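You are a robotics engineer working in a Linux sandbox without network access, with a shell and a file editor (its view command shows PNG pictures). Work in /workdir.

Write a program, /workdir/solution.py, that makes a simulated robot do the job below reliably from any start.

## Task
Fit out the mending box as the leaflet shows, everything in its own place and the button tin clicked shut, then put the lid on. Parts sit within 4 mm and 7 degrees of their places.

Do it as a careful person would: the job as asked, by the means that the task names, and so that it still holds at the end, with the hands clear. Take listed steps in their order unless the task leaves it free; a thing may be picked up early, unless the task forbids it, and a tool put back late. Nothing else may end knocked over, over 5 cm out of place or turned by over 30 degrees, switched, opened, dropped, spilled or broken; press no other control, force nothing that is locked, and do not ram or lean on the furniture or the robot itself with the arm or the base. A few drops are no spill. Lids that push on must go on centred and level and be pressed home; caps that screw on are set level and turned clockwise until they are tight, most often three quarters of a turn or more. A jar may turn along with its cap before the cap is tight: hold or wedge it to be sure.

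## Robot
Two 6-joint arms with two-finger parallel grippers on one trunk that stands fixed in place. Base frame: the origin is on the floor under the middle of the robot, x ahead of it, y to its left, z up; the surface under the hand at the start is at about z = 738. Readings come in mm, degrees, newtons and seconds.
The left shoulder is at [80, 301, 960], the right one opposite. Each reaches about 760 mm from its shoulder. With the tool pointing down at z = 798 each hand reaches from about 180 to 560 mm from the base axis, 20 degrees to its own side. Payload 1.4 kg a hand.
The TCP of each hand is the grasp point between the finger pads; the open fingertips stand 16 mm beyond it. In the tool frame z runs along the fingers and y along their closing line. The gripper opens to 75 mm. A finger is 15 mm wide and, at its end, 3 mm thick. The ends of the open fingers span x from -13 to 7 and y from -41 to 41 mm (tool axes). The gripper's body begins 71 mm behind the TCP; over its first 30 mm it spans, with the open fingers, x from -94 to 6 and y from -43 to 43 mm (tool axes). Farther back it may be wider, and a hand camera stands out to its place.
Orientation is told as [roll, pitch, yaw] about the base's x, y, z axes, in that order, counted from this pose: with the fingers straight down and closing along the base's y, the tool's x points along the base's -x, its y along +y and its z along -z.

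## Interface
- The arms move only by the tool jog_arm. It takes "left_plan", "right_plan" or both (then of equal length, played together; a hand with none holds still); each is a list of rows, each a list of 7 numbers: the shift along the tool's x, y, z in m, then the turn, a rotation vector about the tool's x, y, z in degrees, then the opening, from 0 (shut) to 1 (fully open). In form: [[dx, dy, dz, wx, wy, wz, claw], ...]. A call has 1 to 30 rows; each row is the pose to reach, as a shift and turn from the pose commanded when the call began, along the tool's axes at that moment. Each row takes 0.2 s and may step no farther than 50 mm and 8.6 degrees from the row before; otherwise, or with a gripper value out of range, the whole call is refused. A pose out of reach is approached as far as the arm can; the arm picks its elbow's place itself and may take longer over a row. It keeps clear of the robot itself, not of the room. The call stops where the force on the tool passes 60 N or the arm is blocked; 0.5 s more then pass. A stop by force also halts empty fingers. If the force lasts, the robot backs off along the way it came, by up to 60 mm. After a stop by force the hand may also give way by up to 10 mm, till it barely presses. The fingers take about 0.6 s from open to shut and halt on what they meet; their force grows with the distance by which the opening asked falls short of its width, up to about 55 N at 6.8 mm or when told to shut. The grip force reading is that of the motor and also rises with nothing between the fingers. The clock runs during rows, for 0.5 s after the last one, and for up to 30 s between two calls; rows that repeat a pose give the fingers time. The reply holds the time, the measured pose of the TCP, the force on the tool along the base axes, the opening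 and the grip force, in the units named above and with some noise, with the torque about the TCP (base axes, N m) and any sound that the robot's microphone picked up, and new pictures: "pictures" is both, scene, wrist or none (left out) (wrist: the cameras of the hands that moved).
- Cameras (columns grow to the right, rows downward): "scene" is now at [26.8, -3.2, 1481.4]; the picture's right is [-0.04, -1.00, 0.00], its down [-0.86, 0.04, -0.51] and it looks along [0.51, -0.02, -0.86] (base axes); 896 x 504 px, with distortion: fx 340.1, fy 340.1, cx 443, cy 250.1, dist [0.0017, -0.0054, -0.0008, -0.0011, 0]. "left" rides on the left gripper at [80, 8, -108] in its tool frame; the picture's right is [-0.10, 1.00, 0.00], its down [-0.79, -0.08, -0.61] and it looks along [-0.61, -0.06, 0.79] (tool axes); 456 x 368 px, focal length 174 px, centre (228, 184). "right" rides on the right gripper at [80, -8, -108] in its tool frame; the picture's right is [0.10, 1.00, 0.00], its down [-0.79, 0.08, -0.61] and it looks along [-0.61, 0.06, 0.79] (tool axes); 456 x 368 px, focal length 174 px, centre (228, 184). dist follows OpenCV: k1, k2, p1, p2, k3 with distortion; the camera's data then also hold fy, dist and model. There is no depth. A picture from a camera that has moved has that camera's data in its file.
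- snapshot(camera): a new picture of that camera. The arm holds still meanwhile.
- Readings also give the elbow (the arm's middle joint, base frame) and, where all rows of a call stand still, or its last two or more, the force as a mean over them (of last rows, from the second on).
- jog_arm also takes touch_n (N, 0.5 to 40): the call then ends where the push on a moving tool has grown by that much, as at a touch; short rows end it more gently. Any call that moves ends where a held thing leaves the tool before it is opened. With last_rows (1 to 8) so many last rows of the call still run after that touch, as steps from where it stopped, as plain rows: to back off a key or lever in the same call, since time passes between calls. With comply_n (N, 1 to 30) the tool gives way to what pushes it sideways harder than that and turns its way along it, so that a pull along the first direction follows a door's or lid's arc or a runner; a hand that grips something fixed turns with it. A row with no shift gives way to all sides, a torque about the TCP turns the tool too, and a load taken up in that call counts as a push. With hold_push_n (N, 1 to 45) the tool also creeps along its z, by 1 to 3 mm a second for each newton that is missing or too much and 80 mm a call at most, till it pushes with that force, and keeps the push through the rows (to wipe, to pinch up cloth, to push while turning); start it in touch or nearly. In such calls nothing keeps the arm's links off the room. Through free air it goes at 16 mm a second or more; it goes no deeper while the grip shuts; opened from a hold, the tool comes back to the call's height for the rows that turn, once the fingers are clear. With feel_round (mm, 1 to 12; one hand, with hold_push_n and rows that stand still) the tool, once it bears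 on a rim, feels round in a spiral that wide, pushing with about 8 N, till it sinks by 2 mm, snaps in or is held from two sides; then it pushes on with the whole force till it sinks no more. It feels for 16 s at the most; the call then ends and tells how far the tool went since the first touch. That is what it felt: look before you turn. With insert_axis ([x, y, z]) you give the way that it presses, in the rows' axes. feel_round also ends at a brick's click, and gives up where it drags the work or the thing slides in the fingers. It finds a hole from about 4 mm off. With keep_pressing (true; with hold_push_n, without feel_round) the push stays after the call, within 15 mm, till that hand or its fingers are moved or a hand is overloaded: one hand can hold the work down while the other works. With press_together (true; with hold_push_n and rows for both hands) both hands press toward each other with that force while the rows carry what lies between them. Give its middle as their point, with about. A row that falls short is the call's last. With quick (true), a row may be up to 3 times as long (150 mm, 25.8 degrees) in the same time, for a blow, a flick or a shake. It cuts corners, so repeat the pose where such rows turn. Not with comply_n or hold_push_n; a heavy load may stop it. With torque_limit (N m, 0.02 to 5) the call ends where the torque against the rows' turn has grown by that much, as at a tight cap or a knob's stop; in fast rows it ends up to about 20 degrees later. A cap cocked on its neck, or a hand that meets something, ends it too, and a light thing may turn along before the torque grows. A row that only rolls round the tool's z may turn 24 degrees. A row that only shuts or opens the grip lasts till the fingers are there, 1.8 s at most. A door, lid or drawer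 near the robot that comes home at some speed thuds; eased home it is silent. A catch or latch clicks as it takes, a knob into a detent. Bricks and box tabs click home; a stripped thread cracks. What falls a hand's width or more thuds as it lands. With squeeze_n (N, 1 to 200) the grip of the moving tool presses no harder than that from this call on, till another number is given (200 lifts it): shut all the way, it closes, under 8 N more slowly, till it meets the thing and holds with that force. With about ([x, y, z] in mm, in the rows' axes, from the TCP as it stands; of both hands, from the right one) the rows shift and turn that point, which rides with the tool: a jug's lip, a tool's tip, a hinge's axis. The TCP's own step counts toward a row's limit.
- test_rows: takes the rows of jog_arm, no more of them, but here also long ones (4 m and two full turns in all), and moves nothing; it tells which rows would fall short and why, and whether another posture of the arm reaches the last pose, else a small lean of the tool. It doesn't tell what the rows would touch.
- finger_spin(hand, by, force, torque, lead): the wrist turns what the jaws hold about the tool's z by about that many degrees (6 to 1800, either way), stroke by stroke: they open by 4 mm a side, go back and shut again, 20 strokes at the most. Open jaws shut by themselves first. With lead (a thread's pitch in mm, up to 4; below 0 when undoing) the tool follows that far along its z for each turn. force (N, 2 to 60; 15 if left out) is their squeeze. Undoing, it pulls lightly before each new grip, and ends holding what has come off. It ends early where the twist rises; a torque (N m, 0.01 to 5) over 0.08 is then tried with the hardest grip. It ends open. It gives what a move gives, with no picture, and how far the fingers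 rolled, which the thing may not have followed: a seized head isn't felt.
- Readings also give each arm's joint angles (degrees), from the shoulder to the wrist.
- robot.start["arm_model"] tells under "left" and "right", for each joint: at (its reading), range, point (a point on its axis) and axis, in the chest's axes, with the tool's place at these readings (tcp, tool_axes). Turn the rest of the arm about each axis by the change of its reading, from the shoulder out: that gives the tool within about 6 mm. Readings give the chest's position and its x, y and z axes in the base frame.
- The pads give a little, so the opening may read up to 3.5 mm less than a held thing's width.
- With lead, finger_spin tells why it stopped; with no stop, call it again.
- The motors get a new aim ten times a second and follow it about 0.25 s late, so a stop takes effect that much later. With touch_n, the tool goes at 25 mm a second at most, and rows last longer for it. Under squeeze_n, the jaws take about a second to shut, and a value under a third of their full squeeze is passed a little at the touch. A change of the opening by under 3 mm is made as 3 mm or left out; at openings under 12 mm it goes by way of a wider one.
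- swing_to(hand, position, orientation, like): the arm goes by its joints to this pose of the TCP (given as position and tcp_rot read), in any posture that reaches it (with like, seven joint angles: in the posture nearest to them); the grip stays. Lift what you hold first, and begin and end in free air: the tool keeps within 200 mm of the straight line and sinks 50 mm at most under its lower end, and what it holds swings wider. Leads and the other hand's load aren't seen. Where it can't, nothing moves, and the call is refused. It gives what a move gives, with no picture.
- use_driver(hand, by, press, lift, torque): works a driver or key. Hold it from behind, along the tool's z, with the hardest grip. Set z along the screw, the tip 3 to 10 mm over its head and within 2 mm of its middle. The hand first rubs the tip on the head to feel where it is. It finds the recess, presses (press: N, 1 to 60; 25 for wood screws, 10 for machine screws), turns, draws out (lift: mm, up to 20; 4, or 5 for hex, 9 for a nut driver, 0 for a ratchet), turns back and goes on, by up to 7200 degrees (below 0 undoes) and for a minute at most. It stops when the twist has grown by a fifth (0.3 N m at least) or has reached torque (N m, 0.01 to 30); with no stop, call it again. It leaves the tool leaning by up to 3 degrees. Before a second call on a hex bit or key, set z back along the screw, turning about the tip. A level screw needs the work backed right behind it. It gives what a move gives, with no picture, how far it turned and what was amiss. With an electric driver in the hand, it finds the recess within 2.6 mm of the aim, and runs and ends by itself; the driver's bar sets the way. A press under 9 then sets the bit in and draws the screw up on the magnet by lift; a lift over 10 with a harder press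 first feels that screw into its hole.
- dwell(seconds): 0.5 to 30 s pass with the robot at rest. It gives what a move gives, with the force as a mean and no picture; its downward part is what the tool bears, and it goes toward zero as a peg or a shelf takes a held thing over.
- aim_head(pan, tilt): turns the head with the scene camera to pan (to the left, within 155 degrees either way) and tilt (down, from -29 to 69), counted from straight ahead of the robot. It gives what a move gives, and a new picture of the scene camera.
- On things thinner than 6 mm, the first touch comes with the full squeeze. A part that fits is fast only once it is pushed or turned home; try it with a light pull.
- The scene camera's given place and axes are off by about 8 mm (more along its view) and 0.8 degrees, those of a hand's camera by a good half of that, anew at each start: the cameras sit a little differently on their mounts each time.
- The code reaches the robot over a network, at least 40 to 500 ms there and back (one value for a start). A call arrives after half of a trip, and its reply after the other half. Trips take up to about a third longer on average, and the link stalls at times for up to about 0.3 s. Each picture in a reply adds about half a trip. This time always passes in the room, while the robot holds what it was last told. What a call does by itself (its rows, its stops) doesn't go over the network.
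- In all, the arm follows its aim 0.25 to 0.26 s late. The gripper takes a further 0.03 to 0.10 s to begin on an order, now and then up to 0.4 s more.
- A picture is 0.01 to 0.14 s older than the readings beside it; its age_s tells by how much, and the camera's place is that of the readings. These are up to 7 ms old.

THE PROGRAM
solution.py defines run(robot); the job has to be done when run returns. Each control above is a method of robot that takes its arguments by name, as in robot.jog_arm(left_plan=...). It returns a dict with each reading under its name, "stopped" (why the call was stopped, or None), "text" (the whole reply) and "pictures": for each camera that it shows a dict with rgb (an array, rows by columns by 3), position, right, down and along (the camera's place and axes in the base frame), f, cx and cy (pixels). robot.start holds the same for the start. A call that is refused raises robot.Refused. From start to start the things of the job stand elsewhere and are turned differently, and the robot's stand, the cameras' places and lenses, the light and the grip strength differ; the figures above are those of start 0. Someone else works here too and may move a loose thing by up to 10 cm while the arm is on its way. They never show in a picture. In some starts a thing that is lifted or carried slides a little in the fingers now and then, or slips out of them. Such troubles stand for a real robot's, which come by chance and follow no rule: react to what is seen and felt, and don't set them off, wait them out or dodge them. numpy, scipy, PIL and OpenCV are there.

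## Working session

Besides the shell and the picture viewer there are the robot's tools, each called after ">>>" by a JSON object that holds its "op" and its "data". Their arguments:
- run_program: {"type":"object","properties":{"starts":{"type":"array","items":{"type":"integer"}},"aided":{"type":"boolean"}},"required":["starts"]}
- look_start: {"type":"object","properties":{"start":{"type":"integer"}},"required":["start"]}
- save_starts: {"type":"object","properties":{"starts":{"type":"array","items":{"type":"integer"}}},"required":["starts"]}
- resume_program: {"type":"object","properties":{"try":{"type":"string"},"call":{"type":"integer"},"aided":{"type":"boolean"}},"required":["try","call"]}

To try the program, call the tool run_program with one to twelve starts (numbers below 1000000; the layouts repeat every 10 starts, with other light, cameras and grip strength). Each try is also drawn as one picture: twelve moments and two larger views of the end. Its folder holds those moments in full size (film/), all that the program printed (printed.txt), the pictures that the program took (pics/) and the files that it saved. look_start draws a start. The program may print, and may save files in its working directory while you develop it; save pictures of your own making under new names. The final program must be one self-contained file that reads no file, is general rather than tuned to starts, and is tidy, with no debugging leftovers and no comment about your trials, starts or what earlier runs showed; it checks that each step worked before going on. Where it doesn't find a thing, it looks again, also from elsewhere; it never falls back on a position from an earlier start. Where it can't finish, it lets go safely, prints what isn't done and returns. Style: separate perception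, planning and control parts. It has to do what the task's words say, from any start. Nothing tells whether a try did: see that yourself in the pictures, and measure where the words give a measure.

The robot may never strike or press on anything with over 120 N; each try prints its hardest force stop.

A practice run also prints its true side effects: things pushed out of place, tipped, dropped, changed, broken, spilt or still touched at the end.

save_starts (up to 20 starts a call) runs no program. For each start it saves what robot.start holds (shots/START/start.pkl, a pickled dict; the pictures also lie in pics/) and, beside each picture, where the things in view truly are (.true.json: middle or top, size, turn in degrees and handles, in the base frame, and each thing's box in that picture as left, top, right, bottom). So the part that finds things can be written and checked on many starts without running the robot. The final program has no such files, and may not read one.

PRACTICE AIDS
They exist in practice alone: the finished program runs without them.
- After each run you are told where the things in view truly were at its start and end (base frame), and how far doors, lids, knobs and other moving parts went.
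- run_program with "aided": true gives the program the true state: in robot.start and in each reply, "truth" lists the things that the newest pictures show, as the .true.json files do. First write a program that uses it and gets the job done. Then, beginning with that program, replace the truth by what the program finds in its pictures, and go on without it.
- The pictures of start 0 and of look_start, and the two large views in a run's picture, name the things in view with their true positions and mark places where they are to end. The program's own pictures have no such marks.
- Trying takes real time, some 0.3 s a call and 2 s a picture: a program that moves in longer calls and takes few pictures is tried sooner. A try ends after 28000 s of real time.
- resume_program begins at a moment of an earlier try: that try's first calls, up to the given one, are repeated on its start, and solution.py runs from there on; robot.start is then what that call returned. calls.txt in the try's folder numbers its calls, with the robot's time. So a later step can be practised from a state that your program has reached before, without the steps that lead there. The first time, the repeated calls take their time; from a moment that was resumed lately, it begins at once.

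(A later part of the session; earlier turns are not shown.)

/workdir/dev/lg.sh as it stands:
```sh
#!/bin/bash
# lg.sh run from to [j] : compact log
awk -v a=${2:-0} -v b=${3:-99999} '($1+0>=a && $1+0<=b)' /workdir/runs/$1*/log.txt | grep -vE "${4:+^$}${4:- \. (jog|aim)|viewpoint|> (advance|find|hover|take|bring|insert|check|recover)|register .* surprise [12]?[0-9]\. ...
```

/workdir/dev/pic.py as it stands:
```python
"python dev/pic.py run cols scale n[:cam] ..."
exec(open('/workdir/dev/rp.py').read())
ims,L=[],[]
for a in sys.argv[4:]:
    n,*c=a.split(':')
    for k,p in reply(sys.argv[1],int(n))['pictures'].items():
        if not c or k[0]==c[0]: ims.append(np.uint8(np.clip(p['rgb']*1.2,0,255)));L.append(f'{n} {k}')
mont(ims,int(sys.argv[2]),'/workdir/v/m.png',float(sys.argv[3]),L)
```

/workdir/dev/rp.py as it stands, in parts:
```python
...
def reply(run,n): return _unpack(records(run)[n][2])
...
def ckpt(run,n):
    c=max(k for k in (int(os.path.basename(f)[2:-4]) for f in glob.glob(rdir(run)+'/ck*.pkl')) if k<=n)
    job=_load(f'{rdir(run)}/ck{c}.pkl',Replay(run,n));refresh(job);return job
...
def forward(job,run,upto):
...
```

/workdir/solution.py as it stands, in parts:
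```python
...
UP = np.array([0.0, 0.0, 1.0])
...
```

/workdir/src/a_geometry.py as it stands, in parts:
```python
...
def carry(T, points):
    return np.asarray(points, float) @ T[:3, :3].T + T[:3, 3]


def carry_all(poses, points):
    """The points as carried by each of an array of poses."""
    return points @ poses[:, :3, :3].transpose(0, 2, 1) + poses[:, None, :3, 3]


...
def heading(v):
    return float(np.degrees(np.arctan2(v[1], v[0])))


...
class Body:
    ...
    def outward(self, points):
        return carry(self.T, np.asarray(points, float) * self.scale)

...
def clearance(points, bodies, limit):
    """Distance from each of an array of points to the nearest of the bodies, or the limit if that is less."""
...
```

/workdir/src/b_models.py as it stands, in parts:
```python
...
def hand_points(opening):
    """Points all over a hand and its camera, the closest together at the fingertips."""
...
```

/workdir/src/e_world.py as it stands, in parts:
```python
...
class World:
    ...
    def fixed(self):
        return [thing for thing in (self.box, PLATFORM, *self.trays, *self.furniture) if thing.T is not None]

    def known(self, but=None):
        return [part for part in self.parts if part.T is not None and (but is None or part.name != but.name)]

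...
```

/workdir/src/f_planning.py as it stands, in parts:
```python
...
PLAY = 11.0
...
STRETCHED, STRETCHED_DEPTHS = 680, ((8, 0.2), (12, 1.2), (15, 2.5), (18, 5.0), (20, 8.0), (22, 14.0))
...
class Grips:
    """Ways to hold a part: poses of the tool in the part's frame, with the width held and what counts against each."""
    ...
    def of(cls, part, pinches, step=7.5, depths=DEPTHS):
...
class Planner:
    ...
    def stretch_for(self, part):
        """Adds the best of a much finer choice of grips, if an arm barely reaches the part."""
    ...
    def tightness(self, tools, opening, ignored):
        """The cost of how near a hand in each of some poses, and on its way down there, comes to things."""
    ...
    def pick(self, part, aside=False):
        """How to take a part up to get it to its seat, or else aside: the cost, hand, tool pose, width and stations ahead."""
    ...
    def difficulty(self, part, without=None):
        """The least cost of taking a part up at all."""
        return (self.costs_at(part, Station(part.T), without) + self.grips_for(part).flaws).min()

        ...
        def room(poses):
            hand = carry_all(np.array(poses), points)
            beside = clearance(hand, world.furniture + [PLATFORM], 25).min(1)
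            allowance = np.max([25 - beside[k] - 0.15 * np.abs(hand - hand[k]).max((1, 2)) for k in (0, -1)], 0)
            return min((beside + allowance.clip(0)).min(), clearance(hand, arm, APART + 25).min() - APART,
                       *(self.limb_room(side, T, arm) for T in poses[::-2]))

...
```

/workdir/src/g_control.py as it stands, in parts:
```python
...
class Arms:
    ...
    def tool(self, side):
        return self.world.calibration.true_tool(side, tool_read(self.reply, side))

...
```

```bash
cd /workdir && sed -n 1,300p src/e_world.py
```

```text
USUAL_TABLE = 740.0
LONG, LARGE = 80, 150
DOUBTFUL, SURE = 0.09, 0.25
ASKEW = 4.5

# How far a pose may be off, as three shifts and three turns; between the fingers they are along the tool's axes.
LOOSE, SHIFTED, SEATED = (4, 4, 5, 10, 10, 10), (3, 3, 3, 0.3, 0.3, 1), (1.5, 1.5, 2.5, 3, 3, 3)
HELD, SLIPPED, SWIVELLED = (1.5, 1, 1.5, 0.15, 0.15, 0.15), (3, 1, 3, 1, 7, 1), (2, 2, 2, 6, 6, 6)


def resting(thing):
    slide = max(2 * thing.grain, 3.5)
    return slide, slide, 0.9, 0.3, 0.3, min(np.degrees(1.5 * slide / thing.reach), 12)


def claim(body):
    """How strongly the pictures speak for a match, against one of another thing in its place."""
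    return body.certainty * body.reach


def twins(a, b):
    """Whether two different things look the same."""
    return a.name != b.name and a.paint == b.paint and a.reach == b.reach


def best(bodies):
    return max(filter(None, bodies), key=lambda body: body.merit, default=None)


def best_supported(bodies):
    return max(bodies, key=lambda body: body.support)


def disc(radius):
    shifts = grid((radius, 1), (radius, 1), (0, 1))
    return shifts[np.linalg.norm(shifts, axis=1) <= radius]


class World:
    """What is known about the things on the table, and how pictures add to it."""

    def __init__(self, start):
        self.start_afresh(start)

    def start_afresh(self, start):
        self.calibration = Calibration(start)
        self.box = Thing("box", box_solids())
        self.table, self.top = USUAL_TABLE, (np.abs(MAP[..., :2] - (480, 50)) < (330, 680)).all(-1)
        self.balance = dict.fromkeys(("scene", *SIDES), 1)
        self.trays, self.furniture, self.steps, self.parts = [], [], [], []

    def fixed(self):
        return [thing for thing in (self.box, PLATFORM, *self.trays, *self.furniture) if thing.T is not None]

    def known(self, but=None):
        return [part for part in self.parts if part.T is not None and (but is None or part.name != but.name)]

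    def large(self):
        return [self.box] + self.trays + [part for part in self.known() if part.reach > LARGE]

    def over_box(self, body):
        return body.T is not None and (np.abs(self.box.inward(body.centre)[:2]) < self.box.corners.max(0)[:2]).all()

    def glazed(self):
        """Whether the lid is over the box; its glass dims and mirrors what is under it."""
        return self.over_box(self.parts[-1])

    def neighbours(self, thing):
        return [part for part in self.known(thing) if part.reach <= LARGE]

    def rivals(self, body):
        """The loose parts that are thought to be in the very room that a body takes up."""
        return [part for part in self.neighbours(body) if not part.seated and max(
            (clearance(a.samples(), [b], 5) < 1.5).mean() for a, b in ((body, part), (part, body))) > 0.3]

    def unsure(self):
        return [part for part in self.parts if part.certainty <= SURE and not part.seated]

    def perches(self, thing):
        """The loose parts that are wide and low enough for a small thing to rest on them."""
        return [part for part in self.neighbours(thing) if thing.reach < LONG and not part.seated and part.certainty > SURE
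                and (np.ptp(part.outward(part.corners), axis=0) * (1, 1, -1) > (40, 40, -25)).all()]

    def perch_under(self, point, thing):
        return next((perch for perch in self.perches(thing) if length((point - perch.centre)[:2]) < 0.9 * perch.reach), None)

    def ground(self, point, thing):
        """The height of what a thing would rest on at a point."""
        if perch := self.perch_under(point, thing):
            return perch.top
        for holder in self.trays + [self.box] * bool(self.parts):
            if (np.abs(holder.inward(point)[:2]) < holder.bounds[0, 1, :2]).all():
                return self.table + holder.bounds[0, 1, 2] * holder.scale
        return self.table

    def seat(self, part):
        return self.box.T @ part.seat

    def at_seat(self, part):
        """Whether a part's pose is that of its seat, as nearly as it can be seen; under its lid the box may have slid unseen."""
        home = part.at(part.likest(self.seat(part), part.T))
        strays = part.outward(part.corners) - home.outward(part.corners)
        if part.reach > LARGE:
            return np.abs(strays).max() < 20 and -5 < strays[:, 2].min() and strays[:, 2].max() < 4
        return (length((part.centre - home.centre) / (3.5, 3.5, 5)) < 1 and part.gap(part.T, home.T)[1] < max(6, 150 / part.reach)
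                and np.linalg.norm(strays, axis=1).max() < 8)

    def intruder(self, part):
        """A loose part that lies in the seat of this one, or in the way down to it."""
        way = np.vstack([part.at(raised(self.seat(part), height)).samples() for height in (0, part.mouth)])
        return next((body for body in self.known(part) if not body.seated and body.certainty > SURE
                     and clearance(way, [body], 5).min() < 2), None)

    def lookouts(self):
        """Places over which to look for something that is missing, the likeliest first."""
        holders = self.trays[:1] + [self.box]
        places = [holder.outward(np.multiply(holder.bounds[0, 1], corner)) for holder in holders
                  for corner in ((0.5, 0.5, 0), (-0.5, -0.5, 0), (0.6, -0.6, 0), (-0.6, 0.6, 0))]
        spread = MAP[::55, ::55][(self.top & (REACHES.min(0) < 700) & ~footprints(self.furniture + holders))[::55, ::55]]
        return places + sorted(spread, key=lambda place: length(place - holders[0].centre))

    # ---- views

    def view(self, reply, camera):
        view = View(reply["pictures"][camera], camera, reply)
        view.rgb = view.rgb * self.balance[camera]
        return self.place_camera(view)

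    def place_camera(self, view):
        """Gives the view the camera pose and the hands that the readings imply."""
        view.T, view.spotter, view.hands = self.calibration.camera_pose(view), None, []
        for side in SIDES:
            tool = self.calibration.true_tool(side, tool_read(view.reply, side))
            view.hands.append(hand_body(round(view.reply[side + "_grip_width"])).at(tool))
            view.hands += limb_bodies(side, tool) if side != view.camera else []
        return view

    def balance_colours(self, views):
        """Takes the colour cast of one camera from how it sees the lining of the empty box."""
        floor = self.box.outward(grid((120, 8), (70, 8), (0, 1)) + UP * FLOOR)
        seen = np.vstack([view.sample(view.project(floor)[None])[0][view.sees(floor, [self.box] + view.hands, 0.1)]
                          for view in views]) + 1
        cast = np.median(seen / seen.mean(1, keepdims=True), 0) * np.mean(PAINT["lining"]) / PAINT["lining"]
        self.balance[views[0].camera] = gains = np.float32(cast ** -0.7)
        for view in views:
            view.rgb, view.spotter = view.rgb * gains, None

    def spotter(self, view, thing):
        backdrop = [body for body in self.fixed() + self.known() if body.reach > LARGE and body.name != thing.name] + view.hands
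        if view.spotter is None or view.spotter.backdrop != backdrop:
            view.spotter = Spotter(view, backdrop, self.table, self.top)
        return view.spotter

    def in_view(self, part, view):
        """The share of the part that the view shows."""
        return view.sees(part.samples(), self.fixed() + self.known(part) + view.hands, 5).mean()

    # ---- the box as the measuring mark

    def overlooks_box(self, view):
        return view.eye[2] > self.table + 95 and length(view.eye - self.box.centre) < 480 and view.shows(view.project(self.box.centre))

    def register(self, view, swing=0.0, limit=40, least=0.35):
        """Fits the camera of a view to the box and learns from that; swing is how far its aim may be off."""
        expected = self.place_camera(view).T
        own = view.hands[0 if view.camera == "left" else -1] if view.camera in SIDES else None

        def sight():
            hands = [body.at(view.T @ inverse(expected) @ body.T) if body is own else body for body in view.hands]
            return view, self.box, self.known() + self.trays + hands

        def aim(x):
            view.T = moved(expected, turn=x, about=own.outward((-44, 0, -100)) if own else None)

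        def arrange(x):
            view.T = moved(guess, *(x * spreads).reshape(2, 3))

        if swing:
            search(aim, grid(*[(swing, swing / 10)] * 3), sight())
        guess, spreads = view.T, np.repeat((10.0, 3.0) if swing else (4.0, 1.0), 3)
        _, covariance, outlines = fit(arrange, 6, lambda: [sight()], (8, 6, 4, 2) if swing else (5, 2))
        view.agreement = agreement(outlines, 30)
        noise = 0.6 * covariance * np.outer(spreads, spreads) + np.diag(np.repeat((0.05, 0.01), 3)) ** 2
        view.surprise = self.calibration.learn(view, self.box, noise, limit) if view.agreement > least else np.inf
        self.move_box(self.calibration.box_pose)
        self.place_camera(view)
        view.registered = view.surprise < limit
        return view.registered

    def take_bearing(self, view):
        """Registers a view; if it does not fit, then either the arm is off or the box has moved."""
        if self.glazed():
            self.register(view)
            return True
        covariance = self.calibration.covariance.copy()
        for distance, swing, least in ((0, 0, 0.35), (0.7, 0, 0.35), (3, 2, 0.4), (0, 7, 0.5), (15, 7, 0.5)):
            self.calibration.box_may_have_moved(distance)
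            if self.register(view, swing, least=least):
                return True
            self.calibration.arm_may_be_off(view.camera)
        self.calibration.covariance = covariance
        return False

    def move_box(self, T):
        for part in self.known():
            if part.seated:
                part.T = T @ inverse(self.box.T) @ part.T
        self.calibration.state[:4] = [*T[:3, 3], heading(T[:3, 0])]
        self.box.T, self.box.scale, self.table = self.calibration.box_pose, self.calibration.scale, T[2, 3]

    # ---- poses of single things

    def fitted(self, thing, T, views, spreads, axes=np.eye(3)):
        """The thing in the pose near T at which its edges fall on those in the views, of which the last counts as true."""
        body, views = thing.at(T), [copy.copy(view) for view in views]
        centre, cameras = body.centre, [view.T for view in views]

        def arrange(x):
            body.T = moved(T, *(x[:6] * spreads).reshape(2, 3) @ axes.T, centre)
            for view, camera, shift in zip(views, cameras, x[6:].reshape(-1, 3)):
                view.T = moved(camera, shift * (0.25 if view.registered and views[-1].registered else 1.5))

        scenery = self.fixed() + self.known(thing)
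        spans = (7, 5, 3, 2) if thing.reach > LONG else (3, 2) if views[-1].camera == "scene" else (6, 3, 2)
        outlines = fit(arrange, 3 + 3 * len(views), lambda: [(view, body, scenery + view.hands) for view in views], spans)[2]
        body.agreement = agreement(outlines, 4)
        body.support = (body.agreement - 0.3) * sum(map(len, outlines))
        return body

    def rated(self, body, views):
        """Notes on a fitted body how much of the pictures it explains, and how certain that makes it."""
        rivals = self.rivals(body)
        others = [part for part in self.neighbours(body) if part not in rivals]
        areas = [Patch(self.spotter(view, body), body, body.centre, others, 0).match(body.T)[:2]
                 for view in views if view.shows(view.project(body.centre))]
        explained, in_view = np.sum(areas + [(0, 0)], 0)
        if body.reach > LONG or self.perch_under(body.centre, body):
            explained = max(explained, in_view * (body.agreement - 0.45))
        body.merit = explained * (body.agreement + 0.15)
        body.certainty = body.merit / (in_view + 0.15 * body.reach ** 2)
        stronger = [part for part in self.neighbours(body) if claim(part) > claim(body) or part.seated]
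        if any(twins(body, part) and part.certainty > SURE for part in rivals):
            body.merit = body.certainty = 0.0
        if body.merit > 0 and (set(rivals) & set(stronger) or clearance(body.samples(), self.furniture + stronger, 5).min() < -1):
            body.merit, body.certainty = 0.35 * body.merit, 0.35 * body.certainty
        return body

    def accept(self, part, body):
        """Takes a match for the part, and drops the weaker ones of other parts in its place."""
        for rival in self.rivals(body):
            if claim(rival) < claim(body):
                rival.forget()
        part.T, part.certainty = body.T, body.certainty

    def rested(self, thing, T, view):
        """The nearest resting pose, at the same place in the view, and how many mm it differs from T."""
        ups = np.array([(rest @ thing.symmetries)[:, 2, :3] for rest in thing.rests]).reshape(-1, 3) @ T[:3, :3].T
        up, centre = ups[ups[:, 2].argmax()], thing.at(T).centre
        T = moved(T, turn=unit(np.cross(up, UP)) * angle_between(up, UP), about=centre)
        drop, ray = self.ground(centre, thing) - thing.at(T).foot, unit(centre - view.eye)
        shift = np.r_[ray[:2] * drop * ray[2] / max(ray[2] ** 2, 0.3), drop]
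        return moved(T, shift), np.hypot(drop, np.radians(angle_between(up, UP)) * min(thing.reach, 40))

    def refined(self, thing, T, views):
        """The thing fitted and rated near T: at rest on the ground, unless the pictures show that it leans or lies higher."""
        level, off = self.rested(thing, T, views[-1])
        still = self.rated(self.fitted(thing, level, views, resting(thing)), views)
        if off > ASKEW or len(views) > 1:
            free = self.rated(self.fitted(thing, T if off > ASKEW else still.T, views, LOOSE), views)
            if self.rested(thing, free.T, views[-1])[1] > ASKEW and free.merit > still.merit + (off <= ASKEW) * 0.1 * abs(still.merit):
                return free
        return still

    def spotted(self, thing, views, area):
        """The best match for the thing within an area of the table, as seen in the last view; None if there is none."""
        spotter, matches = self.spotter(views[-1], thing), []
        others = [part for part in self.neighbours(thing) if part not in self.unsure()]
        ways = thing.ways_to_rest(np.degrees(3 * thing.grain / thing.reach))
        middle = np.mean([thing.at(rest).centre[2] - thing.at(rest).foot for rest in thing.rests])
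        for place in spotter.places(thing, self.table + middle + 3, others, area, 5 if thing.reach < LARGE else 8):
            patch = Patch(spotter, thing, place, others, max(0.55 * thing.reach, 12))
            foot = [*place[:2], self.ground(place, thing) if isinstance(thing, Part) else self.table]
            found = sorted((patch.match(thing.standing(way, foot)) for way in ways), key=lambda match: -match[0])
            matches += [match for k, match in enumerate(found[:12]) if all(
                thing.gap(match[2], better[2])[1] > 40 for better in found[:k])]
        bodies, least = [], 0
        for gain, _, T in sorted(matches, key=lambda match: -match[0]):
            if gain > least and len(bodies) < 5 and (area & round_about([thing.at(T).centre], 15)).any():
                bodies.append(self.refined(thing, T, views))
                least = max(least, gain * (0.45 if bodies[-1].agreement > 0.6 else 0.15))
        if not any(body.certainty > SURE for body in bodies):
            bodies += [self.perched(thing, perch, views) for perch in self.perches(thing) if length(perch.centre - views[-1].eye) < 400
                       and (area & round_about([perch.centre], perch.reach)).any() and self.in_view(perch, views[-1]) > 0.5]
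        return best(bodies)

    def slid(self, thing, T, view, shifts):
        """The pose under that one of many shifts at which the thing's edges fall best on those of a view."""
        def arrange(shift):
```

```bash
cd /workdir && sed -n 301,560p src/e_world.py
```

```text
            body.T = moved(T, shift)

        body = thing.at(T)
        search(arrange, shifts, (view, body, self.fixed() + self.known(thing) + view.hands))
        return body.T

    def perched(self, thing, perch, views):
        """The best match for a thing on top of another, by its edges, since the two may be of one colour."""
        starts = [self.slid(thing, thing.standing(way, (*perch.centre[:2], perch.top)), views[-1], disc(0.8 * perch.reach))
                  for way in thing.ways_to_rest(30)]
        return self.rated(best_supported(self.fitted(thing, T, views, resting(thing)) for T in starts), views)

    def shifted(self, part, view, far):
        """The part where one view shows it, whose camera may stand so far off from where it is thought to be."""
        T, ray = self.slid(part, part.T, view, disc(far) @ view.T[:3, :3].T), unit(part.centre - view.eye)
        return best_supported(self.fitted(part, moved(T, ray * share * far), [view], SHIFTED) for share in (-0.6, -0.3, 0, 0.3, 0.6))

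    def displaced(self, part, view):
        """The best match near a part's pose in one view.

        Against a strange backdrop, its edges alone are enough to confirm a part that was known to be there.
        """
        near = self.rated(self.shifted(part, view, 10), [view])
        near.certainty = max(near.certainty, min(0.9 * part.certainty, near.agreement - 0.45, 0.75 * SURE))
        far = self.spotted(part, [view], round_about([part.centre], part.reach + 20))
        return far if far and far.certainty > near.certainty else near

    def steady(self, part, views):
        """Learns how far a stretched arm stands off its reading, from where its view, the last, shows a part at rest."""
        view = views[-1]
        if self.calibration.stretch(view.camera) > 0.2 and not view.registered:
            body = self.shifted(part, view, 28)
            if body.agreement > 0.55:
                self.calibration.hand_is_off(view.camera, (part.centre - body.centre) * (1 if len(views) > 1 else UP))
                self.place_camera(view)
        return views

    def review(self, part, views):
        """Fits a loose part anew to the views that show it, and forgets its place if it is not there."""
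        shares = [self.in_view(part, view) for view in views]
        views = [view for view, share in zip(views, shares) if share > 0.3]
        if not views:
            return False
        body = self.refined(part, part.T, views)
        if body.certainty < (SURE if body.agreement < 0.65 else DOUBTFUL):
            body = best([body, self.spotted(part, views, round_about([part.centre], part.reach + 20))])
        if body.agreement < 0.6 and len(views) > 1:
            ray = unit(views[-1].eye - body.centre)
            body = best([body] + [self.refined(part, moved(body.T, ray * nearer), views) for nearer in (9, 18, 30)])
        if body.certainty < 0.8 * min(part.certainty, SURE):
            alone = self.displaced(part, views[-1])
            body = alone if alone.certainty > 1.5 * body.certainty else body
        if part.turns == ROUND and not part.reversible and self.rested(part, body.T @ part.flip, views[-1])[1] < ASKEW:
            body = best([body, self.refined(part, body.T @ part.flip, views)])
        if body.certainty > DOUBTFUL:
            self.accept(part, body)
        elif max(shares) > 0.6:
            part.forget()
        return body.certainty > DOUBTFUL

    def review_tray(self, views):
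        """Fits the notions tray to close views, which place its pegs and stands better than the head's."""
        for tray in self.trays[:1]:
            body = self.fitted(tray, tray.T, views, (2.5, 2.5, 0.2, 0.03, 0.03, 0.8))
            tray.T = pose((*body.T[:2, 3], self.table), UP * heading(body.T[:3, 0])) if body.agreement > 0.5 else tray.T

    def search_for(self, parts, views, area=True):
        """Looks for parts in the last view. The strongest match counts first; those that it bears on are then looked for again."""
        def match(part):
            free = grown(self.top, 12 if part.reach < LONG else -20) & ~grown(footprints(self.furniture), 8) & (REACHES.min(0) < 780)
            body = self.spotted(part, views, area & free & ~round_about(part.examined, 22))
            if body and all(length(body.centre - place) > 12 for place in part.examined) and body.certainty > max(part.certainty, DOUBTFUL):
                matches[part] = body

        matches, eye = {}, views[-1].eye
        for part in parts:
            match(part)
        while matches:
            part = max(matches, key=lambda found: claim(matches[found]))
            before = self.known()
            self.accept(part, matches.pop(part))
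            crossed = [found for found, body in matches.items()
                       if length(np.cross(body.centre - eye, unit(part.centre - eye))) < 0.8 * (body.reach + part.reach)]
            for again in crossed + [ousted for ousted in before if ousted.T is None and ousted not in crossed]:
                matches.pop(again, None)
                match(again)

    def notch_side(self, part, views):
        """Above zero if a divider's notch shows where its pose has it, below zero if it shows at the other end."""
        evidence = 0.0
        for view in views:
            face = 2.1 * np.sign(part.inward(view.eye)[1])
            spots = np.array([[[(end * part.notch + x, face, z) for x in np.arange(-8, 8.1)] for z in np.arange(13, 20.1)]
                              for end in (1, -1)])
            points = part.outward(spots.reshape(-1, 3))
            rows = view.sees(points, self.fixed() + self.known(part) + view.hands, 1).reshape(spots.shape[:3]).all((0, 2))
            if rows.sum() > 2:
                strips = np.log(view.sample(view.project(points)[None]).reshape(spots.shape)[:, rows] + 20)
                profile = np.median(strips - strips[:, :, [0, 1, -2, -1]].mean(2, keepdims=True), 1)
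                evidence -= np.diff(np.linalg.norm(profile, axis=-1)[:, 4:-4].max(1))[0]
        return evidence

    def in_hand(self, part, tool, views):
        """The held part fitted to the views, or None if they do not show it between the fingers.

        The smaller the part, the more plainly they have to show it before it counts as having slipped.
        """
        def better(body, starts, spreads, doubt=0.03):
            rival = max((self.fitted(part, T, views, spreads, tool[:3, :3]) for T in starts), key=lambda b: b.agreement)
            return rival if rival.agreement > max(body.agreement, 0.33) + doubt + 3.6 / part.reach else body

        ray = unit(part.centre - views[-1].eye)
        body = self.fitted(part, part.T, views, HELD, tool[:3, :3])
        body = better(body, [moved(part.T, ray * far) for far in (-4, 4)], HELD)
        body = better(body, [body.T], SLIPPED)
        if part.swivels:
            pinch, level = carry(body.T, part.pinches[0][0]), body.T[:3, :3].T
            starts = [moved(body.T, turn=turn, about=pinch) for turn in np.vstack([0 * UP, 9 * ring(6), 20 * ring(10)]) @ level]
            body = best_supported(self.fitted(part, T, views, SWIVELLED, tool[:3, :3]) for T in starts)
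        if body.agreement < 0.6:
            slips = [moved(part.T, turn=tool[:3, 1] * angle, about=carry(tool, (0, 0, 8))) for angle in
                     np.array([-1, -0.6, -0.35, -0.15, 0.15, 0.35, 0.6, 1]) * min(2400 / part.reach, 70)]
            slips += [moved(part.T, way * far) for way in (-UP, tool[:3, 0], -tool[:3, 0]) for far in (6, 13)]
            body = better(body, slips, SLIPPED, 0.08)
        return body if body.agreement > 0.35 else None

    def seen_through(self, body, views):
        """The share of the edges that a body in the box would hide and that the views show all the same."""
        shown, scenery = [np.zeros(6)], self.fixed() + self.known(body)
        behind = [self.box] + [part for part in self.neighbours(body) if length(part.centre - body.centre) < body.reach]
        for view, thing in itertools.product(views, behind):
            outline = Outline(view, thing, scenery + view.hands)
            if len(outline):
                outline.match(2)
                sides = view.rays(np.vstack([outline.pixels + 1.5 * side * outline.normals for side in (-1, 1)]))
                points = thing.outward(outline.points)
                covered = (trace([body], view.eye, sides)[0].reshape(2, -1) < np.linalg.norm(points - view.eye, axis=1)).all(0)
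                shown.append(outline.confirmed()[covered])
        return np.concatenate(shown).mean()

    def check_seat(self, part, views):
        """Notes and returns whether the views show the part in its place."""
        seat = self.seat(part)
        home, astray = self.fitted(part, seat, views, SEATED), self.fitted(part, part.T, views, LOOSE)
        body = astray if astray.agreement > home.agreement + 0.12 else home
        shown = body.agreement > max(self.seen_through(body, views) + 0.15, 0.25)
        part.T, part.seated = body.T if shown else part.T, shown and self.at_seat(body)
        return part.seated

    # ---- the table as a whole

    def mapped(self, views, feature, height=0):
        """The cells of the table's map in which any of the views shows a feature."""
        spotters = [self.spotter(view, self.box) for view in views]
        return np.any([spotter.mapped(getattr(spotter, feature), self.table + height) for spotter in spotters], 0)

    def find_top(self, views):
        """Maps the table's top from views of the head's camera."""
        bare, taken = grown(grown(self.mapped(views, "bare"), -9), 9), footprints(self.large())
        values = np.select([taken, bare, self.mapped(views, "vivid"), self.mapped(views, "clear")], [2, 1, 0.1, -0.25], -0.01)
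        self.top = best_rectangle(values, self.box.centre)
        for view in views:
            view.spotter = None

    def find_large(self, thing, views):
        return best(self.spotted(thing, [view], grown(self.top, -60)) for view in views)

    def find_box(self, views):
        box = self.find_large(self.box, views)
        if box is None:
            return False
        self.calibration.box_may_have_moved(30)
        self.move_box(raised(box.T, self.table - box.T[2, 3]))
        return sum(self.register(view, 2, np.inf) for view in views) > 0

    def find_box_again(self, views):
        """Looks whether the box has been moved farther than the hands' cameras can follow."""
        self.calibration.box_may_have_moved(3)
        if not any([self.register(view, 1, least=0.5) for view in views]):
            box = self.find_large(self.box, views)
            if box and box.agreement > 0.35:
                self.calibration.box_may_have_moved(10)
                T = max((box.T, box.T @ spin(180)), key=lambda T: T[:3, 0] @ self.box.T[:3, 0])
                self.move_box(raised(T, self.table - T[2, 3]))
                for view in views:
                    self.register(view, 2)

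    def survey(self, views):
        """Once the box is found, finds the other large things in views of the head's camera."""
        self.steps = leaflet_steps(self.box.scale)
        self.parts, self.trays, self.furniture = sum(self.steps, []), [], []
        lid = self.find_large(self.parts[-1], [self.place_camera(view) for view in views])
        if lid:
            self.parts[-1].T, self.parts[-1].certainty = lid.T, DOUBTFUL
        self.find_notions_tray(views)
        self.find_top(views)
        self.find_plain_tray(views)
        self.find_furniture(views)

    def find_notions_tray(self, views):
        tray = Thing("notions tray", notions_tray_solids(), self.box.scale)
        tray.grain = 8.0
        tray = self.find_large(tray, views)
        if tray is None:
            return
        self.trays = [tray]
        fittings = Thing(tray.name, tray.solids[5:], tray.scale)
        tray.T = max((tray.T, tray.T @ spin(180)), key=lambda T: self.fitted(fittings, T, views, resting(fittings)).agreement)
        tray.T = self.fitted(tray, tray.T, views, resting(tray)).T

    def find_plain_tray(self, views):
        """The other tray is known by having the colour of the first."""
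        alike = self.mapped(views, "like_tray", TRAY_FLOOR) & grown(self.top, -10) & ~grown(footprints(self.trays + [self.box]), 15)
        for cells in pieces(grown(alike, -5), 45)[:1]:
            middle, size, angle = cv2.minAreaRect(np.float32(cells[:, :2]))
            if min(size) > 150:
                self.trays.append(Body("tray", tray_solids(np.add(size, 10) / 2), pose((*middle, self.table), UP * angle)))

    def find_furniture(self, views):
        """What is large and not yet known is the leaflet or the basket, whichever fits better, or else some other heap."""
        hidden = covered(views[0].on_level(views[0].project(body.outward(body.corners)), self.table) for body in self.large())
        bare = grown(grown(self.mapped(views, "bare"), -13), 13)
        unknown = grown(self.top & self.mapped(views, "clear") & ~bare & ~grown(hidden, 6), -20)
        for cells in pieces(grown(unknown, -30), 30):
            area = grown(grown(covered([cells]), 45) & unknown, 20)
            guesses = [self.leaflet_behind(MAP[area]), *self.baskets_behind(MAP[area])]
            found = best(self.sized(guess, views[::step]) for guess in guesses for step in (1, -1))
            self.furniture.append(found or Body("heap", heap_solids(corners_of(MAP[area])), pose(UP * self.table)))

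    def leaflet_behind(self, cells):
        """A leaflet that would hide these cells: it stands on their longest side that faces the robot."""
        corners = corners_of(cells)
        inward = np.cross(UP, np.roll(corners, -1, 0) - corners)
        T = spin(heading(inward[inward[:, 0].argmax()]))
        xs, ys, _ = (cells @ T[:3, :3]).T
        foot = ys[xs < xs.min() + 25]
        return Body("leaflet", leaflet_solids(), T @ pose((xs.min(), (foot.min() + foot.max()) / 2, self.table)))

    def baskets_behind(self, cells):
        """Baskets that would hide these cells: they stand, one way or the other, in their nearest corner."""
        basket, corners = Body("basket", basket_solids()), cv2.boxPoints(cv2.minAreaRect(np.float32(cells[:, :2])))
        corners = np.c_[np.roll(corners, -np.linalg.norm(corners, axis=1).argmin(), 0), np.full(4, self.table)]
        sides = unit(corners[1::2] - corners[0])
        return [basket.at(pose(corners[0] + basket.corners.max(0)[:2] @ axes, UP * heading(axes[0]))) for axes in (sides, sides[::-1])]

    def sized(self, guess, views):
        """A large body fitted in place and size from a rough guess, or None if the views do not bear it out."""
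        body = guess.at(guess.T)

        def arrange(x):
            body.T, body.scale = T @ pose((8 * x[0], 8 * x[1], 0), (0, lean * x[2], 2 * x[3])), scale + 0.03 * x[4]

        sights, lean = [(view, body, self.fixed() + view.hands) for view in views], 2 * (body.paint == "paper")
        for reach in (8, 5):
            T, scale = body.T, body.scale
            search(arrange, grid((0.6 * reach, 0.75), (reach, 0.75), (0, 1), (reach, 1), (reach / 2, 0.66)), sights[0])
        T, scale = body.T, body.scale
        body.merit = agreement(fit(arrange, 5, lambda: sights, (6, 4, 2))[2], 4)
        return body if abs(body.scale - 1) < 0.25 and body.merit > 0.3 else None
```

```bash
cd /workdir && cat > /tmp/t.py <<'E'
exec(open('/workdir/dev/rp.py').read())
for run,n,name in (('031_start21',354,'black reel'),('031_start16',426,'red reel')):
    job=ckpt(run,n);w=job.world;pl=job.planner;c=w.calibration
    c.state[c.slots['left','stretch']]=0
    p=[q for q in w.parts if q.name==name][0]
    print([(b.name,b.T[:3,3].round(),round(heading(b.T[:3,0])),round(b.scale,2),clearance(p.outward(p.corners),[b],100).min().round()) for b in w.furniture+w.trays])
    point, closing, width = p.pinches[0]
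    grips=Grips.of(p, [(point + rise * UP, closing, width) for rise in (0, 6, 10)], 1.0, STRETCHED_DEPTHS)
    tools=(p.T@p.symmetries)[None]@grips.poses[:,None]
    tilt=np.degrees(np.arccos(-tools[...,2,2].clip(-1,1)))
    some=np.nonzero(tilt<80);T=tools[some];room=c.room('left',T.copy());ok=np.flatnonzero(room>.3);T=T[ok]
    hp=carry_all(T,hand_points(round(width+PLAY/2)))
    B=[b for b in w.fixed()+w.known(p)]
    G=np.array([clearance(hp,[b],25).min(1) for b in B]+[hp[...,2].min(1)-w.table]);N=[b.name for b in B]+['table']
    worst=G.min(0)
    t=pl.tightness(T,round(width+PLAY/2),(p,))
    for k in np.argsort(-worst)[:8]:
        print(t[k].round(1),grips.flaws[some[0][ok[k]]],room[ok[k]].round(1),T[k,:3,3].round(),tilt[some][ok[k]].round(),round(heading(T[k,:3,2])),[(N[i],G[i,k].round(1)) for i in np.argsort(G[:,k])[:3]])
    pl.stretch_for(p);print(pl.difficulty(p));pl.pick(p)
E
python /tmp/t.py | cut -c1-400; grep -n "steady\|hand_is_off" runs/031_start16/log.txt | head; python dev/pic.py 031_start21 3 1.3 354:l 359:l 363:l
```

```text
[('leaflet', array([696., 117., 734.]), -6, np.float64(1.03), np.float64(35.0)), ('basket', array([804., 673., 734.]), -5, np.float64(1.06), np.float64(100.0)), ('notions tray', array([526., 363., 734.]), -7, np.float64(1.0), np.float64(100.0)), ('tray', array([ 490., -270.,  734.]), 83, 1.0, np.float64(100.0))]
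inf 16.0 4.0 [787. 373. 795.] 69.0 7 [('notions tray', np.float64(0.3)), ('leaflet', np.float64(4.2)), ('table', np.float64(6.3))]
inf 16.0 3.1 [787. 375. 795.] 69.0 0 [('notions tray', np.float64(0.3)), ('table', np.float64(6.3)), ('leaflet', np.float64(9.5))]
inf 10.0 2.1 [789. 373. 794.] 69.0 7 [('notions tray', np.float64(-0.4)), ('leaflet', np.float64(2.3)), ('table', np.float64(5.6))]
inf 10.0 1.3 [788. 375. 794.] 69.0 0 [('notions tray', np.float64(-0.4)), ('table', np.float64(5.6)), ('leaflet', np.float64(7.5))]
inf 14.5 1.7 [787. 373. 791.] 68.0 7 [('notions tray', np.float64(-0.9)), ('leaflet', np.float64(2.7)), ('table', np.float64(5.0))]
inf 14.5 0.8 [787. 375. 791.] 68.0 0 [('notions tray', np.float64(-1.0)), ('table', np.float64(5.0)), ('leaflet', np.float64(7.9))]
inf 16.0 7.8 [786. 373. 794.] 71.0 7 [('notions tray', np.float64(-1.1)), ('table', np.float64(0.9)), ('leaflet', np.float64(3.7))]
inf 16.0 6.9 [786. 375. 794.] 71.0 0 [('notions tray', np.float64(-1.2)), ('table', np.float64(0.9)), ('leaflet', np.float64(9.0))]
inf
 354     0s  pick black reel cost inf None None width None stations 0 [0.1s]
[('leaflet', array([684., -88., 746.]), -9, np.float64(1.05), np.float64(89.0)), ('basket', array([802., 592., 746.]), -10, np.float64(1.03), np.float64(100.0)), ('notions tray', array([493., 289., 746.]), -12, np.float64(0.97), np.float64(100.0)), ('tray', array([ 399., -328.,  746.]), 78, 1.0, np.float64(100.0))]
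0.1 14.5 2.6 [787. 226. 806.] 59.0 -8 [('notions tray', np.float64(16.9)), ('box', np.float64(25.0)), ('platform', np.float64(25.0))]
0.1 14.5 1.6 [787. 224. 806.] 59.0 0 [('notions tray', np.float64(16.9)), ('box', np.float64(25.0)), ('platform', np.float64(25.0))]
0.1 8.5 0.9 [789. 226. 805.] 59.0 -8 [('notions tray', np.float64(15.9)), ('box', np.float64(25.0)), ('platform', np.float64(25.0))]
0.7 14.5 3.2 [787. 229. 806.] 60.0 -15 [('notions tray', np.float64(14.2)), ('box', np.float64(25.0)), ('platform', np.float64(25.0))]
0.7 14.5 5.6 [787. 226. 806.] 60.0 -8 [('notions tray', np.float64(14.1)), ('box', np.float64(25.0)), ('platform', np.float64(25.0))]
0.7 14.5 4.6 [787. 224. 806.] 60.0 0 [('notions tray', np.float64(14.1)), ('box', np.float64(25.0)), ('platform', np.float64(25.0))]
0.8 3.2 0.3 [795. 226. 804.] 62.0 -15 [('notions tray', np.float64(13.5)), ('table', np.float64(20.0)), ('platform', np.float64(25.0))]
0.8 3.2 2.6 [795. 225. 804.] 62.0 -8 [('notions tray', np.float64(13.5)), ('table', np.float64(20.0)), ('platform', np.float64(25.0))]
5.0638279912982105
 426     0s  pick red reel cost 12.3 left [795. 225. 800.] tilt 62 width 25.128582669678348 stations 36 [5.5s]
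```

```bash
cd /workdir && for d in runs/*_start1 runs/*_start11 runs/*_start21; do [ -f $d/log.txt ] && grep -q "pick black" $d/log.txt && { echo == $d; grep -h "black reel" $d/log.txt | grep -v "review\|search_for" | cut -c1-150 | head -9; }; done; python - <<'E'
import json,glob,os
for s in sorted(map(int,os.listdir('shots')),key=lambda s:(s%10,s)):
    seen={}
    for f in glob.glob(f'shots/{s}/pics/*.true.json'):
        d=json.load(open(f))
        for t in (d if isinstance(d,list) else d.get('things',[])):
            seen[t['name']]=t
    print(s,[(n.split()[0],[int(x) for x in t['centre']],t['size'][2]) for n,t in seen.items() if 'reel' in n and ((t['centre'][0]-60)**2+(t['centre'][1]-300)**2)**.5>725],end='; ')
E
```

```text
== runs/020_start11
 235   604s  ATTEMPT black reel 0 real 861 cpu 108
 237   608s     pick black reel cost inf None None width None stations 0 [0.1s]
 237   608s  ATTEMPT black reel 1.0 real 865 cpu 108
 239   612s     pick black reel cost inf None None width None stations 0 [0.1s]
 239   612s  ATTEMPT black reel 2.0 real 868 cpu 109
 241   617s     pick black reel cost inf None None width None stations 0 [0.0s]
 241   617s  ATTEMPT black reel 3.0 real 872 cpu 109
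 243   621s     pick black reel cost inf None None width None stations 0 [0.1s]
 243   621s  ATTEMPT black reel 4.0 real 876 cpu 110
== runs/026_start11
  45     0s  ATTEMPT black reel 0 real 0 cpu 0
  56   195s  ATTEMPT black reel 0.25 real 19 cpu 3
  70   237s     pick black reel cost inf None None width None stations 0 [0.0s]
  70   237s  ATTEMPT black reel 1.25 real 45 cpu 7
  89   298s     pick black reel cost inf None None width None stations 0 [0.0s]
  89   298s  ATTEMPT black reel 2.25 real 83 cpu 14
  89   298s  END ['long divider', 'short divider 1', 'short divider 2', 'white reel', 'yellow reel', 'red reel', 'green reel', 'blue reel', 'black ree
== runs/028_start11
 344   709s  ATTEMPT black reel 0 real 899 cpu 134
 348   719s     pick black reel cost 31.4 left [789. 376. 796.] tilt 68 width 25.918659683066668 stations 1 [0.5s]
 372   769s     in_hand black reel agr 0.76 moved(tool) [-1.7  0.4 -5.1 -0.2  3.1  0.5] off seat [-5.5 -1.9 77.9 -0.6  3.2 -0.4] own-only [ 4.1  1.1  
 374   772s     in_hand black reel agr 0.74 moved(tool) [-0.6 -0.2  1.8  0.  -0.  -0. ] off seat [ 2.5  1.3 42.9 -0.4  0.2  0. ] own-only [ 0.1  0.  -
 398   808s     check_seat black reel True off [-0.8 -2.  -2.  -1.9  2.9  0. ] [567.1 -79.2 768.7] tilt 3 cert 0.32 terr [ 0.1 -2.2 -2.3] [0.2s]
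 801  1540s      check_seat black reel True off [-1.   0.8  0.9  0.6  0.2 -0. ] [566.  -77.9 771.7] tilt 1 cert 0.32 terr [-1.  -0.9  0.7] [0.1s]
== runs/030_start21
 390   824s  ATTEMPT black reel 0 real 1200 cpu 163
 424   930s     pick black reel cost 30.4 left [788. 372. 792.] tilt 67 width 25.90428436909317 stations 1 [0.6s]
 443   974s     in_hand black reel agr 0.65 moved(tool) [-1.3  2.9 -1.5  0.  -0.  -0.1] off seat [-5.3  1.1 78.4 -0.1  0.6 -0.3] own-only [ 1.9  0.5 -
 445   978s     in_hand black reel agr 0.70 moved(tool) [-0.3 -0.2  1.4  0.  -0.  -0.1] off seat [ 1.5 -0.6 42.7 -0.2  0.1  0. ] own-only [ 0.6  0.2 -
 459   992s     check_seat black reel True off [ 1.  -1.   0.6 -0.9 -0.8 -0. ] [566.4 -77.8 771.4] tilt 1 cert 0.19 terr [-0.6 -1.8  0.4] [0.2s]
1006  2176s      check_seat black reel True off [ 0.8  0.   0.1 -0.4 -1.6  0. ] [566.3 -77.6 770.9] tilt 2 cert 0.19 terr [-0.7 -1.6 -0.1] [0.1s]
1014  2198s      check_seat black reel True off [ 0.3 -0.4  0.1 -1.1  0.1 -0. ] [566.4 -77.5 770.8] tilt 1 cert 0.19 terr [-0.6 -1.5 -0.2] [0.1s]
== runs/031_start21
 352   764s  ATTEMPT black reel 0 real 1213 cpu 175
 354   769s     pick black reel cost inf None None width None stations 0 [0.1s]
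 354   769s  ATTEMPT black reel 1.0 real 1220 cpu 177
 359   786s     pick black reel cost inf None None width None stations 0 [0.1s]
 359   786s  ATTEMPT black reel 2.0 real 1234 cpu 180
 366   807s     pick black reel cost inf None None width None stations 0 [0.1s]
 366   807s  ATTEMPT black reel 3.0 real 1250 cpu 183
 407   934s     pick black reel cost inf None None width None stations 0 [0.1s]
 407   934s  ATTEMPT black reel 4.0 real 1348 cpu 196
0 []; 10 []; 20 []; 30 []; 1 [('black', [807, 378, 761], 52.0)]; 11 [('black', [807, 378, 761], 52.0)]; 21 [('black', [807, 378, 761], 52.0)]; 31 [('black', [807, 378, 761], 52.0)]; 2 []; 12 []; 32 []; 3 [('black', [788, 337, 769], 53.0)]; 13 [('black', [788, 337, 769], 53.0)]; 23 [('black', [788, 337, 769], 53.0)]; 33 [('black', [788, 337, 769], 53.0)]; 4 []; 14 []; 24 []; 34 []; 5 [('black', [801, 194, 770], 53.0)]; 15 [('black', [801, 194, 770], 53.0)]; 25 [('black', [801, 194, 770], 53.0)]; 35 [('black', [801, 194, 770], 53.0)]; 6 [('red', [797, 226, 772], 50.0)]; 16 [('red', [797, 226, 772], 50.0)]; 26 [('red', [797, 226, 772], 50.0)]; 36 [('red', [797, 226, 772], 50.0)]; 7 [('red', [799, 323, 769], 49.0)]; 17 [('red', [799, 323, 769], 49.0)]; 27 [('red', [799, 323, 769], 49.0)]; 37 [('red', [799, 323, 769], 49.0)]; 8 [('red', [776, 454, 771], 49.0)]; 18 [('red', [776, 454, 771], 49.0)]; 28 [('red', [776, 454, 771], 49.0)]; 38 [('red', [776, 454, 771], 49.0)]; 9 []; 19 []; 29 []; 39 []; 
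```

View /workdir/v/m.png

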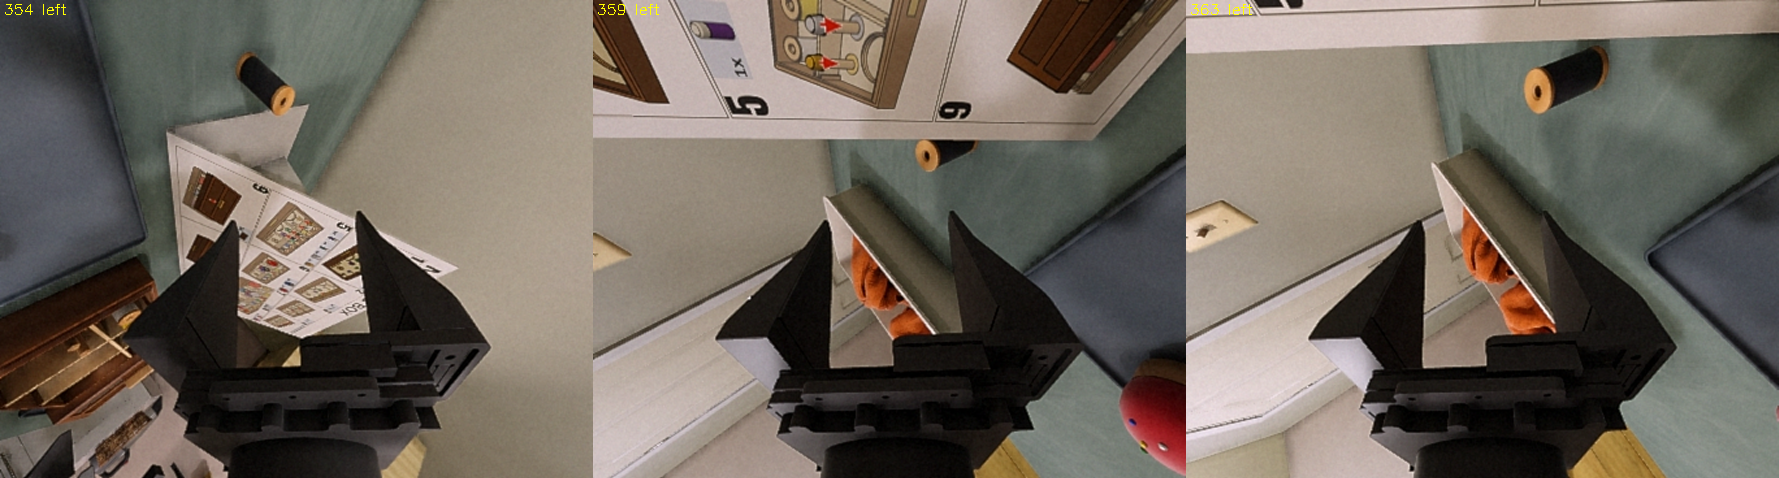

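```bash
cd /workdir && X="path|register|search_for" W=170 dev/lg.sh 030_start21 424 441 j; X="path|register|search_for" W=170 dev/lg.sh 028_start11 350 370 j | tail -22;  cat > /tmp/t.py <<'E'
exec(open('/workdir/dev/rp.py').read())
for run,a,b in (('030_start21',424,441),('028_start11',350,370)):
    job=ckpt(run,a);w=job.world
    for n in range(a,b):
        forward(job,run,n);T=job.arms.tool('left');hp=carry(T,hand_points(30));c=clearance(hp,w.trays,30)
        if c.min()<8: print(n,T[:3,3].round(1),np.degrees(np.arccos(-T[2,2])).round(1),c.min().round(1),hand_points(30)[c.argmin()],job.arms.reply['left_contact_force'],job.arms.width('left'),job.arms.reply['left_joint angles'])
E
python /tmp/t.py | grep -v register | cut -c1-200
```

```text
424  jog l 1 {'pictures': 'wrist'} [687.1, 334.7, 865.0] F [-3.2, 0.1, 0.6] w 75.0 
424 review black reel True [807.7 374.7 760.8] tilt 0 cert 0.39 terr [0.7 -3.3 -0.2]
424 review gold thimble False None
424 > hover
424 pick black reel cost 30.4 left [788 372 792] tilt 67 width 25 stations 1
425  jog l 24 [787.9, 366.2, 865.9] F [0.8, -0.4, 0.1] w 46.1 
426  jog l 3 [791.6, 367.0, 831.2] F [-1.8, 0.4, 0.9] w 46.1 
427  jog l 1 {'pictures': 'wrist'} [791.6, 367.0, 831.3] F [-0.9, 0.8, 0.7] w 46.1 
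427 review black reel True [807.3 376.8 766.9] tilt 0 cert 0.28 terr [0.3 -1.2 5.9]
427 > take
428  jog l 2 [792.2, 369.8, 818.4] F [0.4, 0.0, 0.7] w 46.1 
429  jog l 1 [792.8, 370.7, 813.5] F [-3.0, -0.2, 0.9] w 46.1 
430  jog l 1 [791.9, 370.8, 808.4] F [-0.8, -0.4, 0.7] w 46.1 
431  jog l 1 [791.4, 371.1, 802.9] F [2.8, -0.1, -0.4] w 45.9 
432  jog l 1 [791.6, 370.9, 800.1] F [-2.9, 0.1, 0.0] w 45.9 
433  jog l 1 [792.3, 371.3, 796.6] F [2.2, 0.9, -0.3] w 45.9 
434  jog l 1 [792.2, 371.5, 794.0] F [-1.2, 1.4, 0.9] w 45.9 
434 lower 0.6
435  jog l 1 {'pictures': 'wrist'} [792.2, 371.5, 794.0] F [-1.8, 1.0, 2.0] w 45.9 
435 review black reel True [808.5 372.3 764.9] tilt 0 cert 0.19 terr [1.5 -5.7 3.9]
436  jog l 1 [793.6, 368.7, 792.0] F [-2.5, 0.1, 2.2] w 45.9 
436 lower 0.6
437  jog l 1 {'squeeze_n': 40} [792.6, 365.9, 788.5] F [0.5, 0.8, 1.0] w 23.8 
438  jog l 10 [791.3, 366.8, 874.1] F [-0.4, 0.7, -0.2] w 23.8 
438 > bring
438 put cost 6.9 [546 -82 799] tilt 67 onward 0.0 tilt 0
439  jog l 24 [628.2, 16.9, 943.8] F [3.2, -1.6, -1.0] w 23.8 
440  jog l 11 [546.2, -81.8, 882.4] F [-1.9, 2.5, 0.9] w 23.8 
440 viewpoint right cost 10.1 [529 -306 857] tilt 59
441  jog r 24 [403.8, -515.6, 897.6] F [-0.4, -0.6, 0.4] w 74.6 
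355  jog l 1 [792.1, 369.4, 804.7] F [2.0, 0.4, -0.1] w 40.9 
356  jog l 1 [791.9, 368.9, 798.3] F [3.2, 0.2, -1.3] w 40.9 
357  jog l 1 [792.8, 369.0, 794.8] F [-1.3, 0.5, 0.3] w 40.9 
358  jog l 1 [791.7, 369.3, 790.2] F [-2.3, -0.8, 0.4] w 40.9 
358 lower -1.1
359  jog l 1 {'pictures': 'wrist'} [791.8, 369.3, 790.5] F [-1.1, 0.2, 1.2] w 40.9 
359 review black reel True [809.4 375.8 764.5] tilt 0 cert 0.32 terr [2.4 -2.2 3.5]
360  jog l 1 [792.8, 369.6, 787.9] F [-1.0, 0.3, 0.3] w 40.9 
360 lower -6.3
361  jog l 1 {'squeeze_n': 40} [792.4, 369.7, 787.8] F [-0.3, -0.2, 0.1] w 23.9 
362  jog l 10 [778.7, 368.5, 834.5] F [0.8, -0.2, -0.1] w 23.9 
362 > bring
362 put cost 7.5 [546 -87 800] tilt 67 onward 0.0 tilt 0
363  jog r 2 [337.5, -308.2, 974.2] F [-0.5, -0.4, 0.0] w 74.7 
364  jog r 3 [337.2, -303.7, 973.9] F [-0.1, 0.3, -0.4] w 74.7 
365  jog r 2 [336.7, -302.7, 973.9] F [1.5, -1.0, 0.3] w 74.7 
366  jog r 17 [201.7, -535.2, 976.4] F [1.0, -1.2, -0.3] w 74.7 
367  jog l 24 [422.8, 302.1, 964.3] F [1.1, -0.7, -0.2] w 23.9 
368  jog l 24 [563.4, -38.3, 896.1] F [-0.8, 1.1, 0.0] w 23.9 
369  jog l 3 [548.5, -86.7, 883.8] F [1.7, -1.2, -0.5] w 23.9 
369 viewpoint right cost 9.6 [487 -278 877] tilt 53
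370  jog r 24 [423.7, -405.9, 906.7] F [-0.7, 0.1, 0.1] w 74.7 
434 [788.9 375.7 800.4] 67.7 8.0 [  99.  -20. -106.] [-1.2, 1.4, 0.9] 45.9 [-4.6, 88.4, 0.0, 23.8, 1.4, 95.1, 3.5]
435 [788.9 375.7 800.4] 67.7 8.0 [  99.  -20. -106.] [-1.8, 1.0, 2.0] 45.9 [-4.6, 88.4, 0.0, 23.8, 1.4, 95.1, 3.5]
436 [790.2 375.5 798.4] 67.9 5.5 [  99.  -20. -106.] [-2.5, 0.1, 2.2] 45.9 [-4.3, 89.8, 0.0, 21.5, 2.0, 95.7, 3.6]
437 [788.9 372.7 793.5] 67.5 1.6 [  99.  -20. -106.] [0.5, 0.8, 1.0] 23.8 [-4.1, 89.5, 0.0, 22.7, 1.5, 95.5, 3.8]
357 [787.7 375.3 801.1] 68.4 7.1 [  99.  -20. -106.] [-1.3, 0.5, 0.3] 40.9 [-6.2, 87.8, 0.0, 25.2, 0.2, 86.4, 0.1]
358 [786.8 375.4 796.8] 68.2 3.4 [  99.  -20. -106.] [-2.3, -0.8, 0.4] 40.9 [-6.2, 88.1, 0.0, 25.5, -0.1, 86.4, 0.1]
359 [786.7 375.4 796.3] 68.2 2.8 [  99.  -20. -106.] [-1.1, 0.2, 1.2] 40.9 [-6.2, 88.0, 0.0, 25.5, -0.1, 86.4, 0.1]
360 [788.  375.4 794.3] 67.8 1.9 [  99.  -20. -106.] [-1.0, 0.3, 0.3] 40.9 [-6.3, 91.9, 0.0, 17.7, 4.3, 86.3, 0.2]
361 [787.7 375.5 794.2] 67.6 2.2 [  99.  -20. -106.] [-0.3, -0.2, 0.1] 23.9 [-6.3, 91.6, 0.0, 18.4, 4.1, 86.3, 0.2]
```

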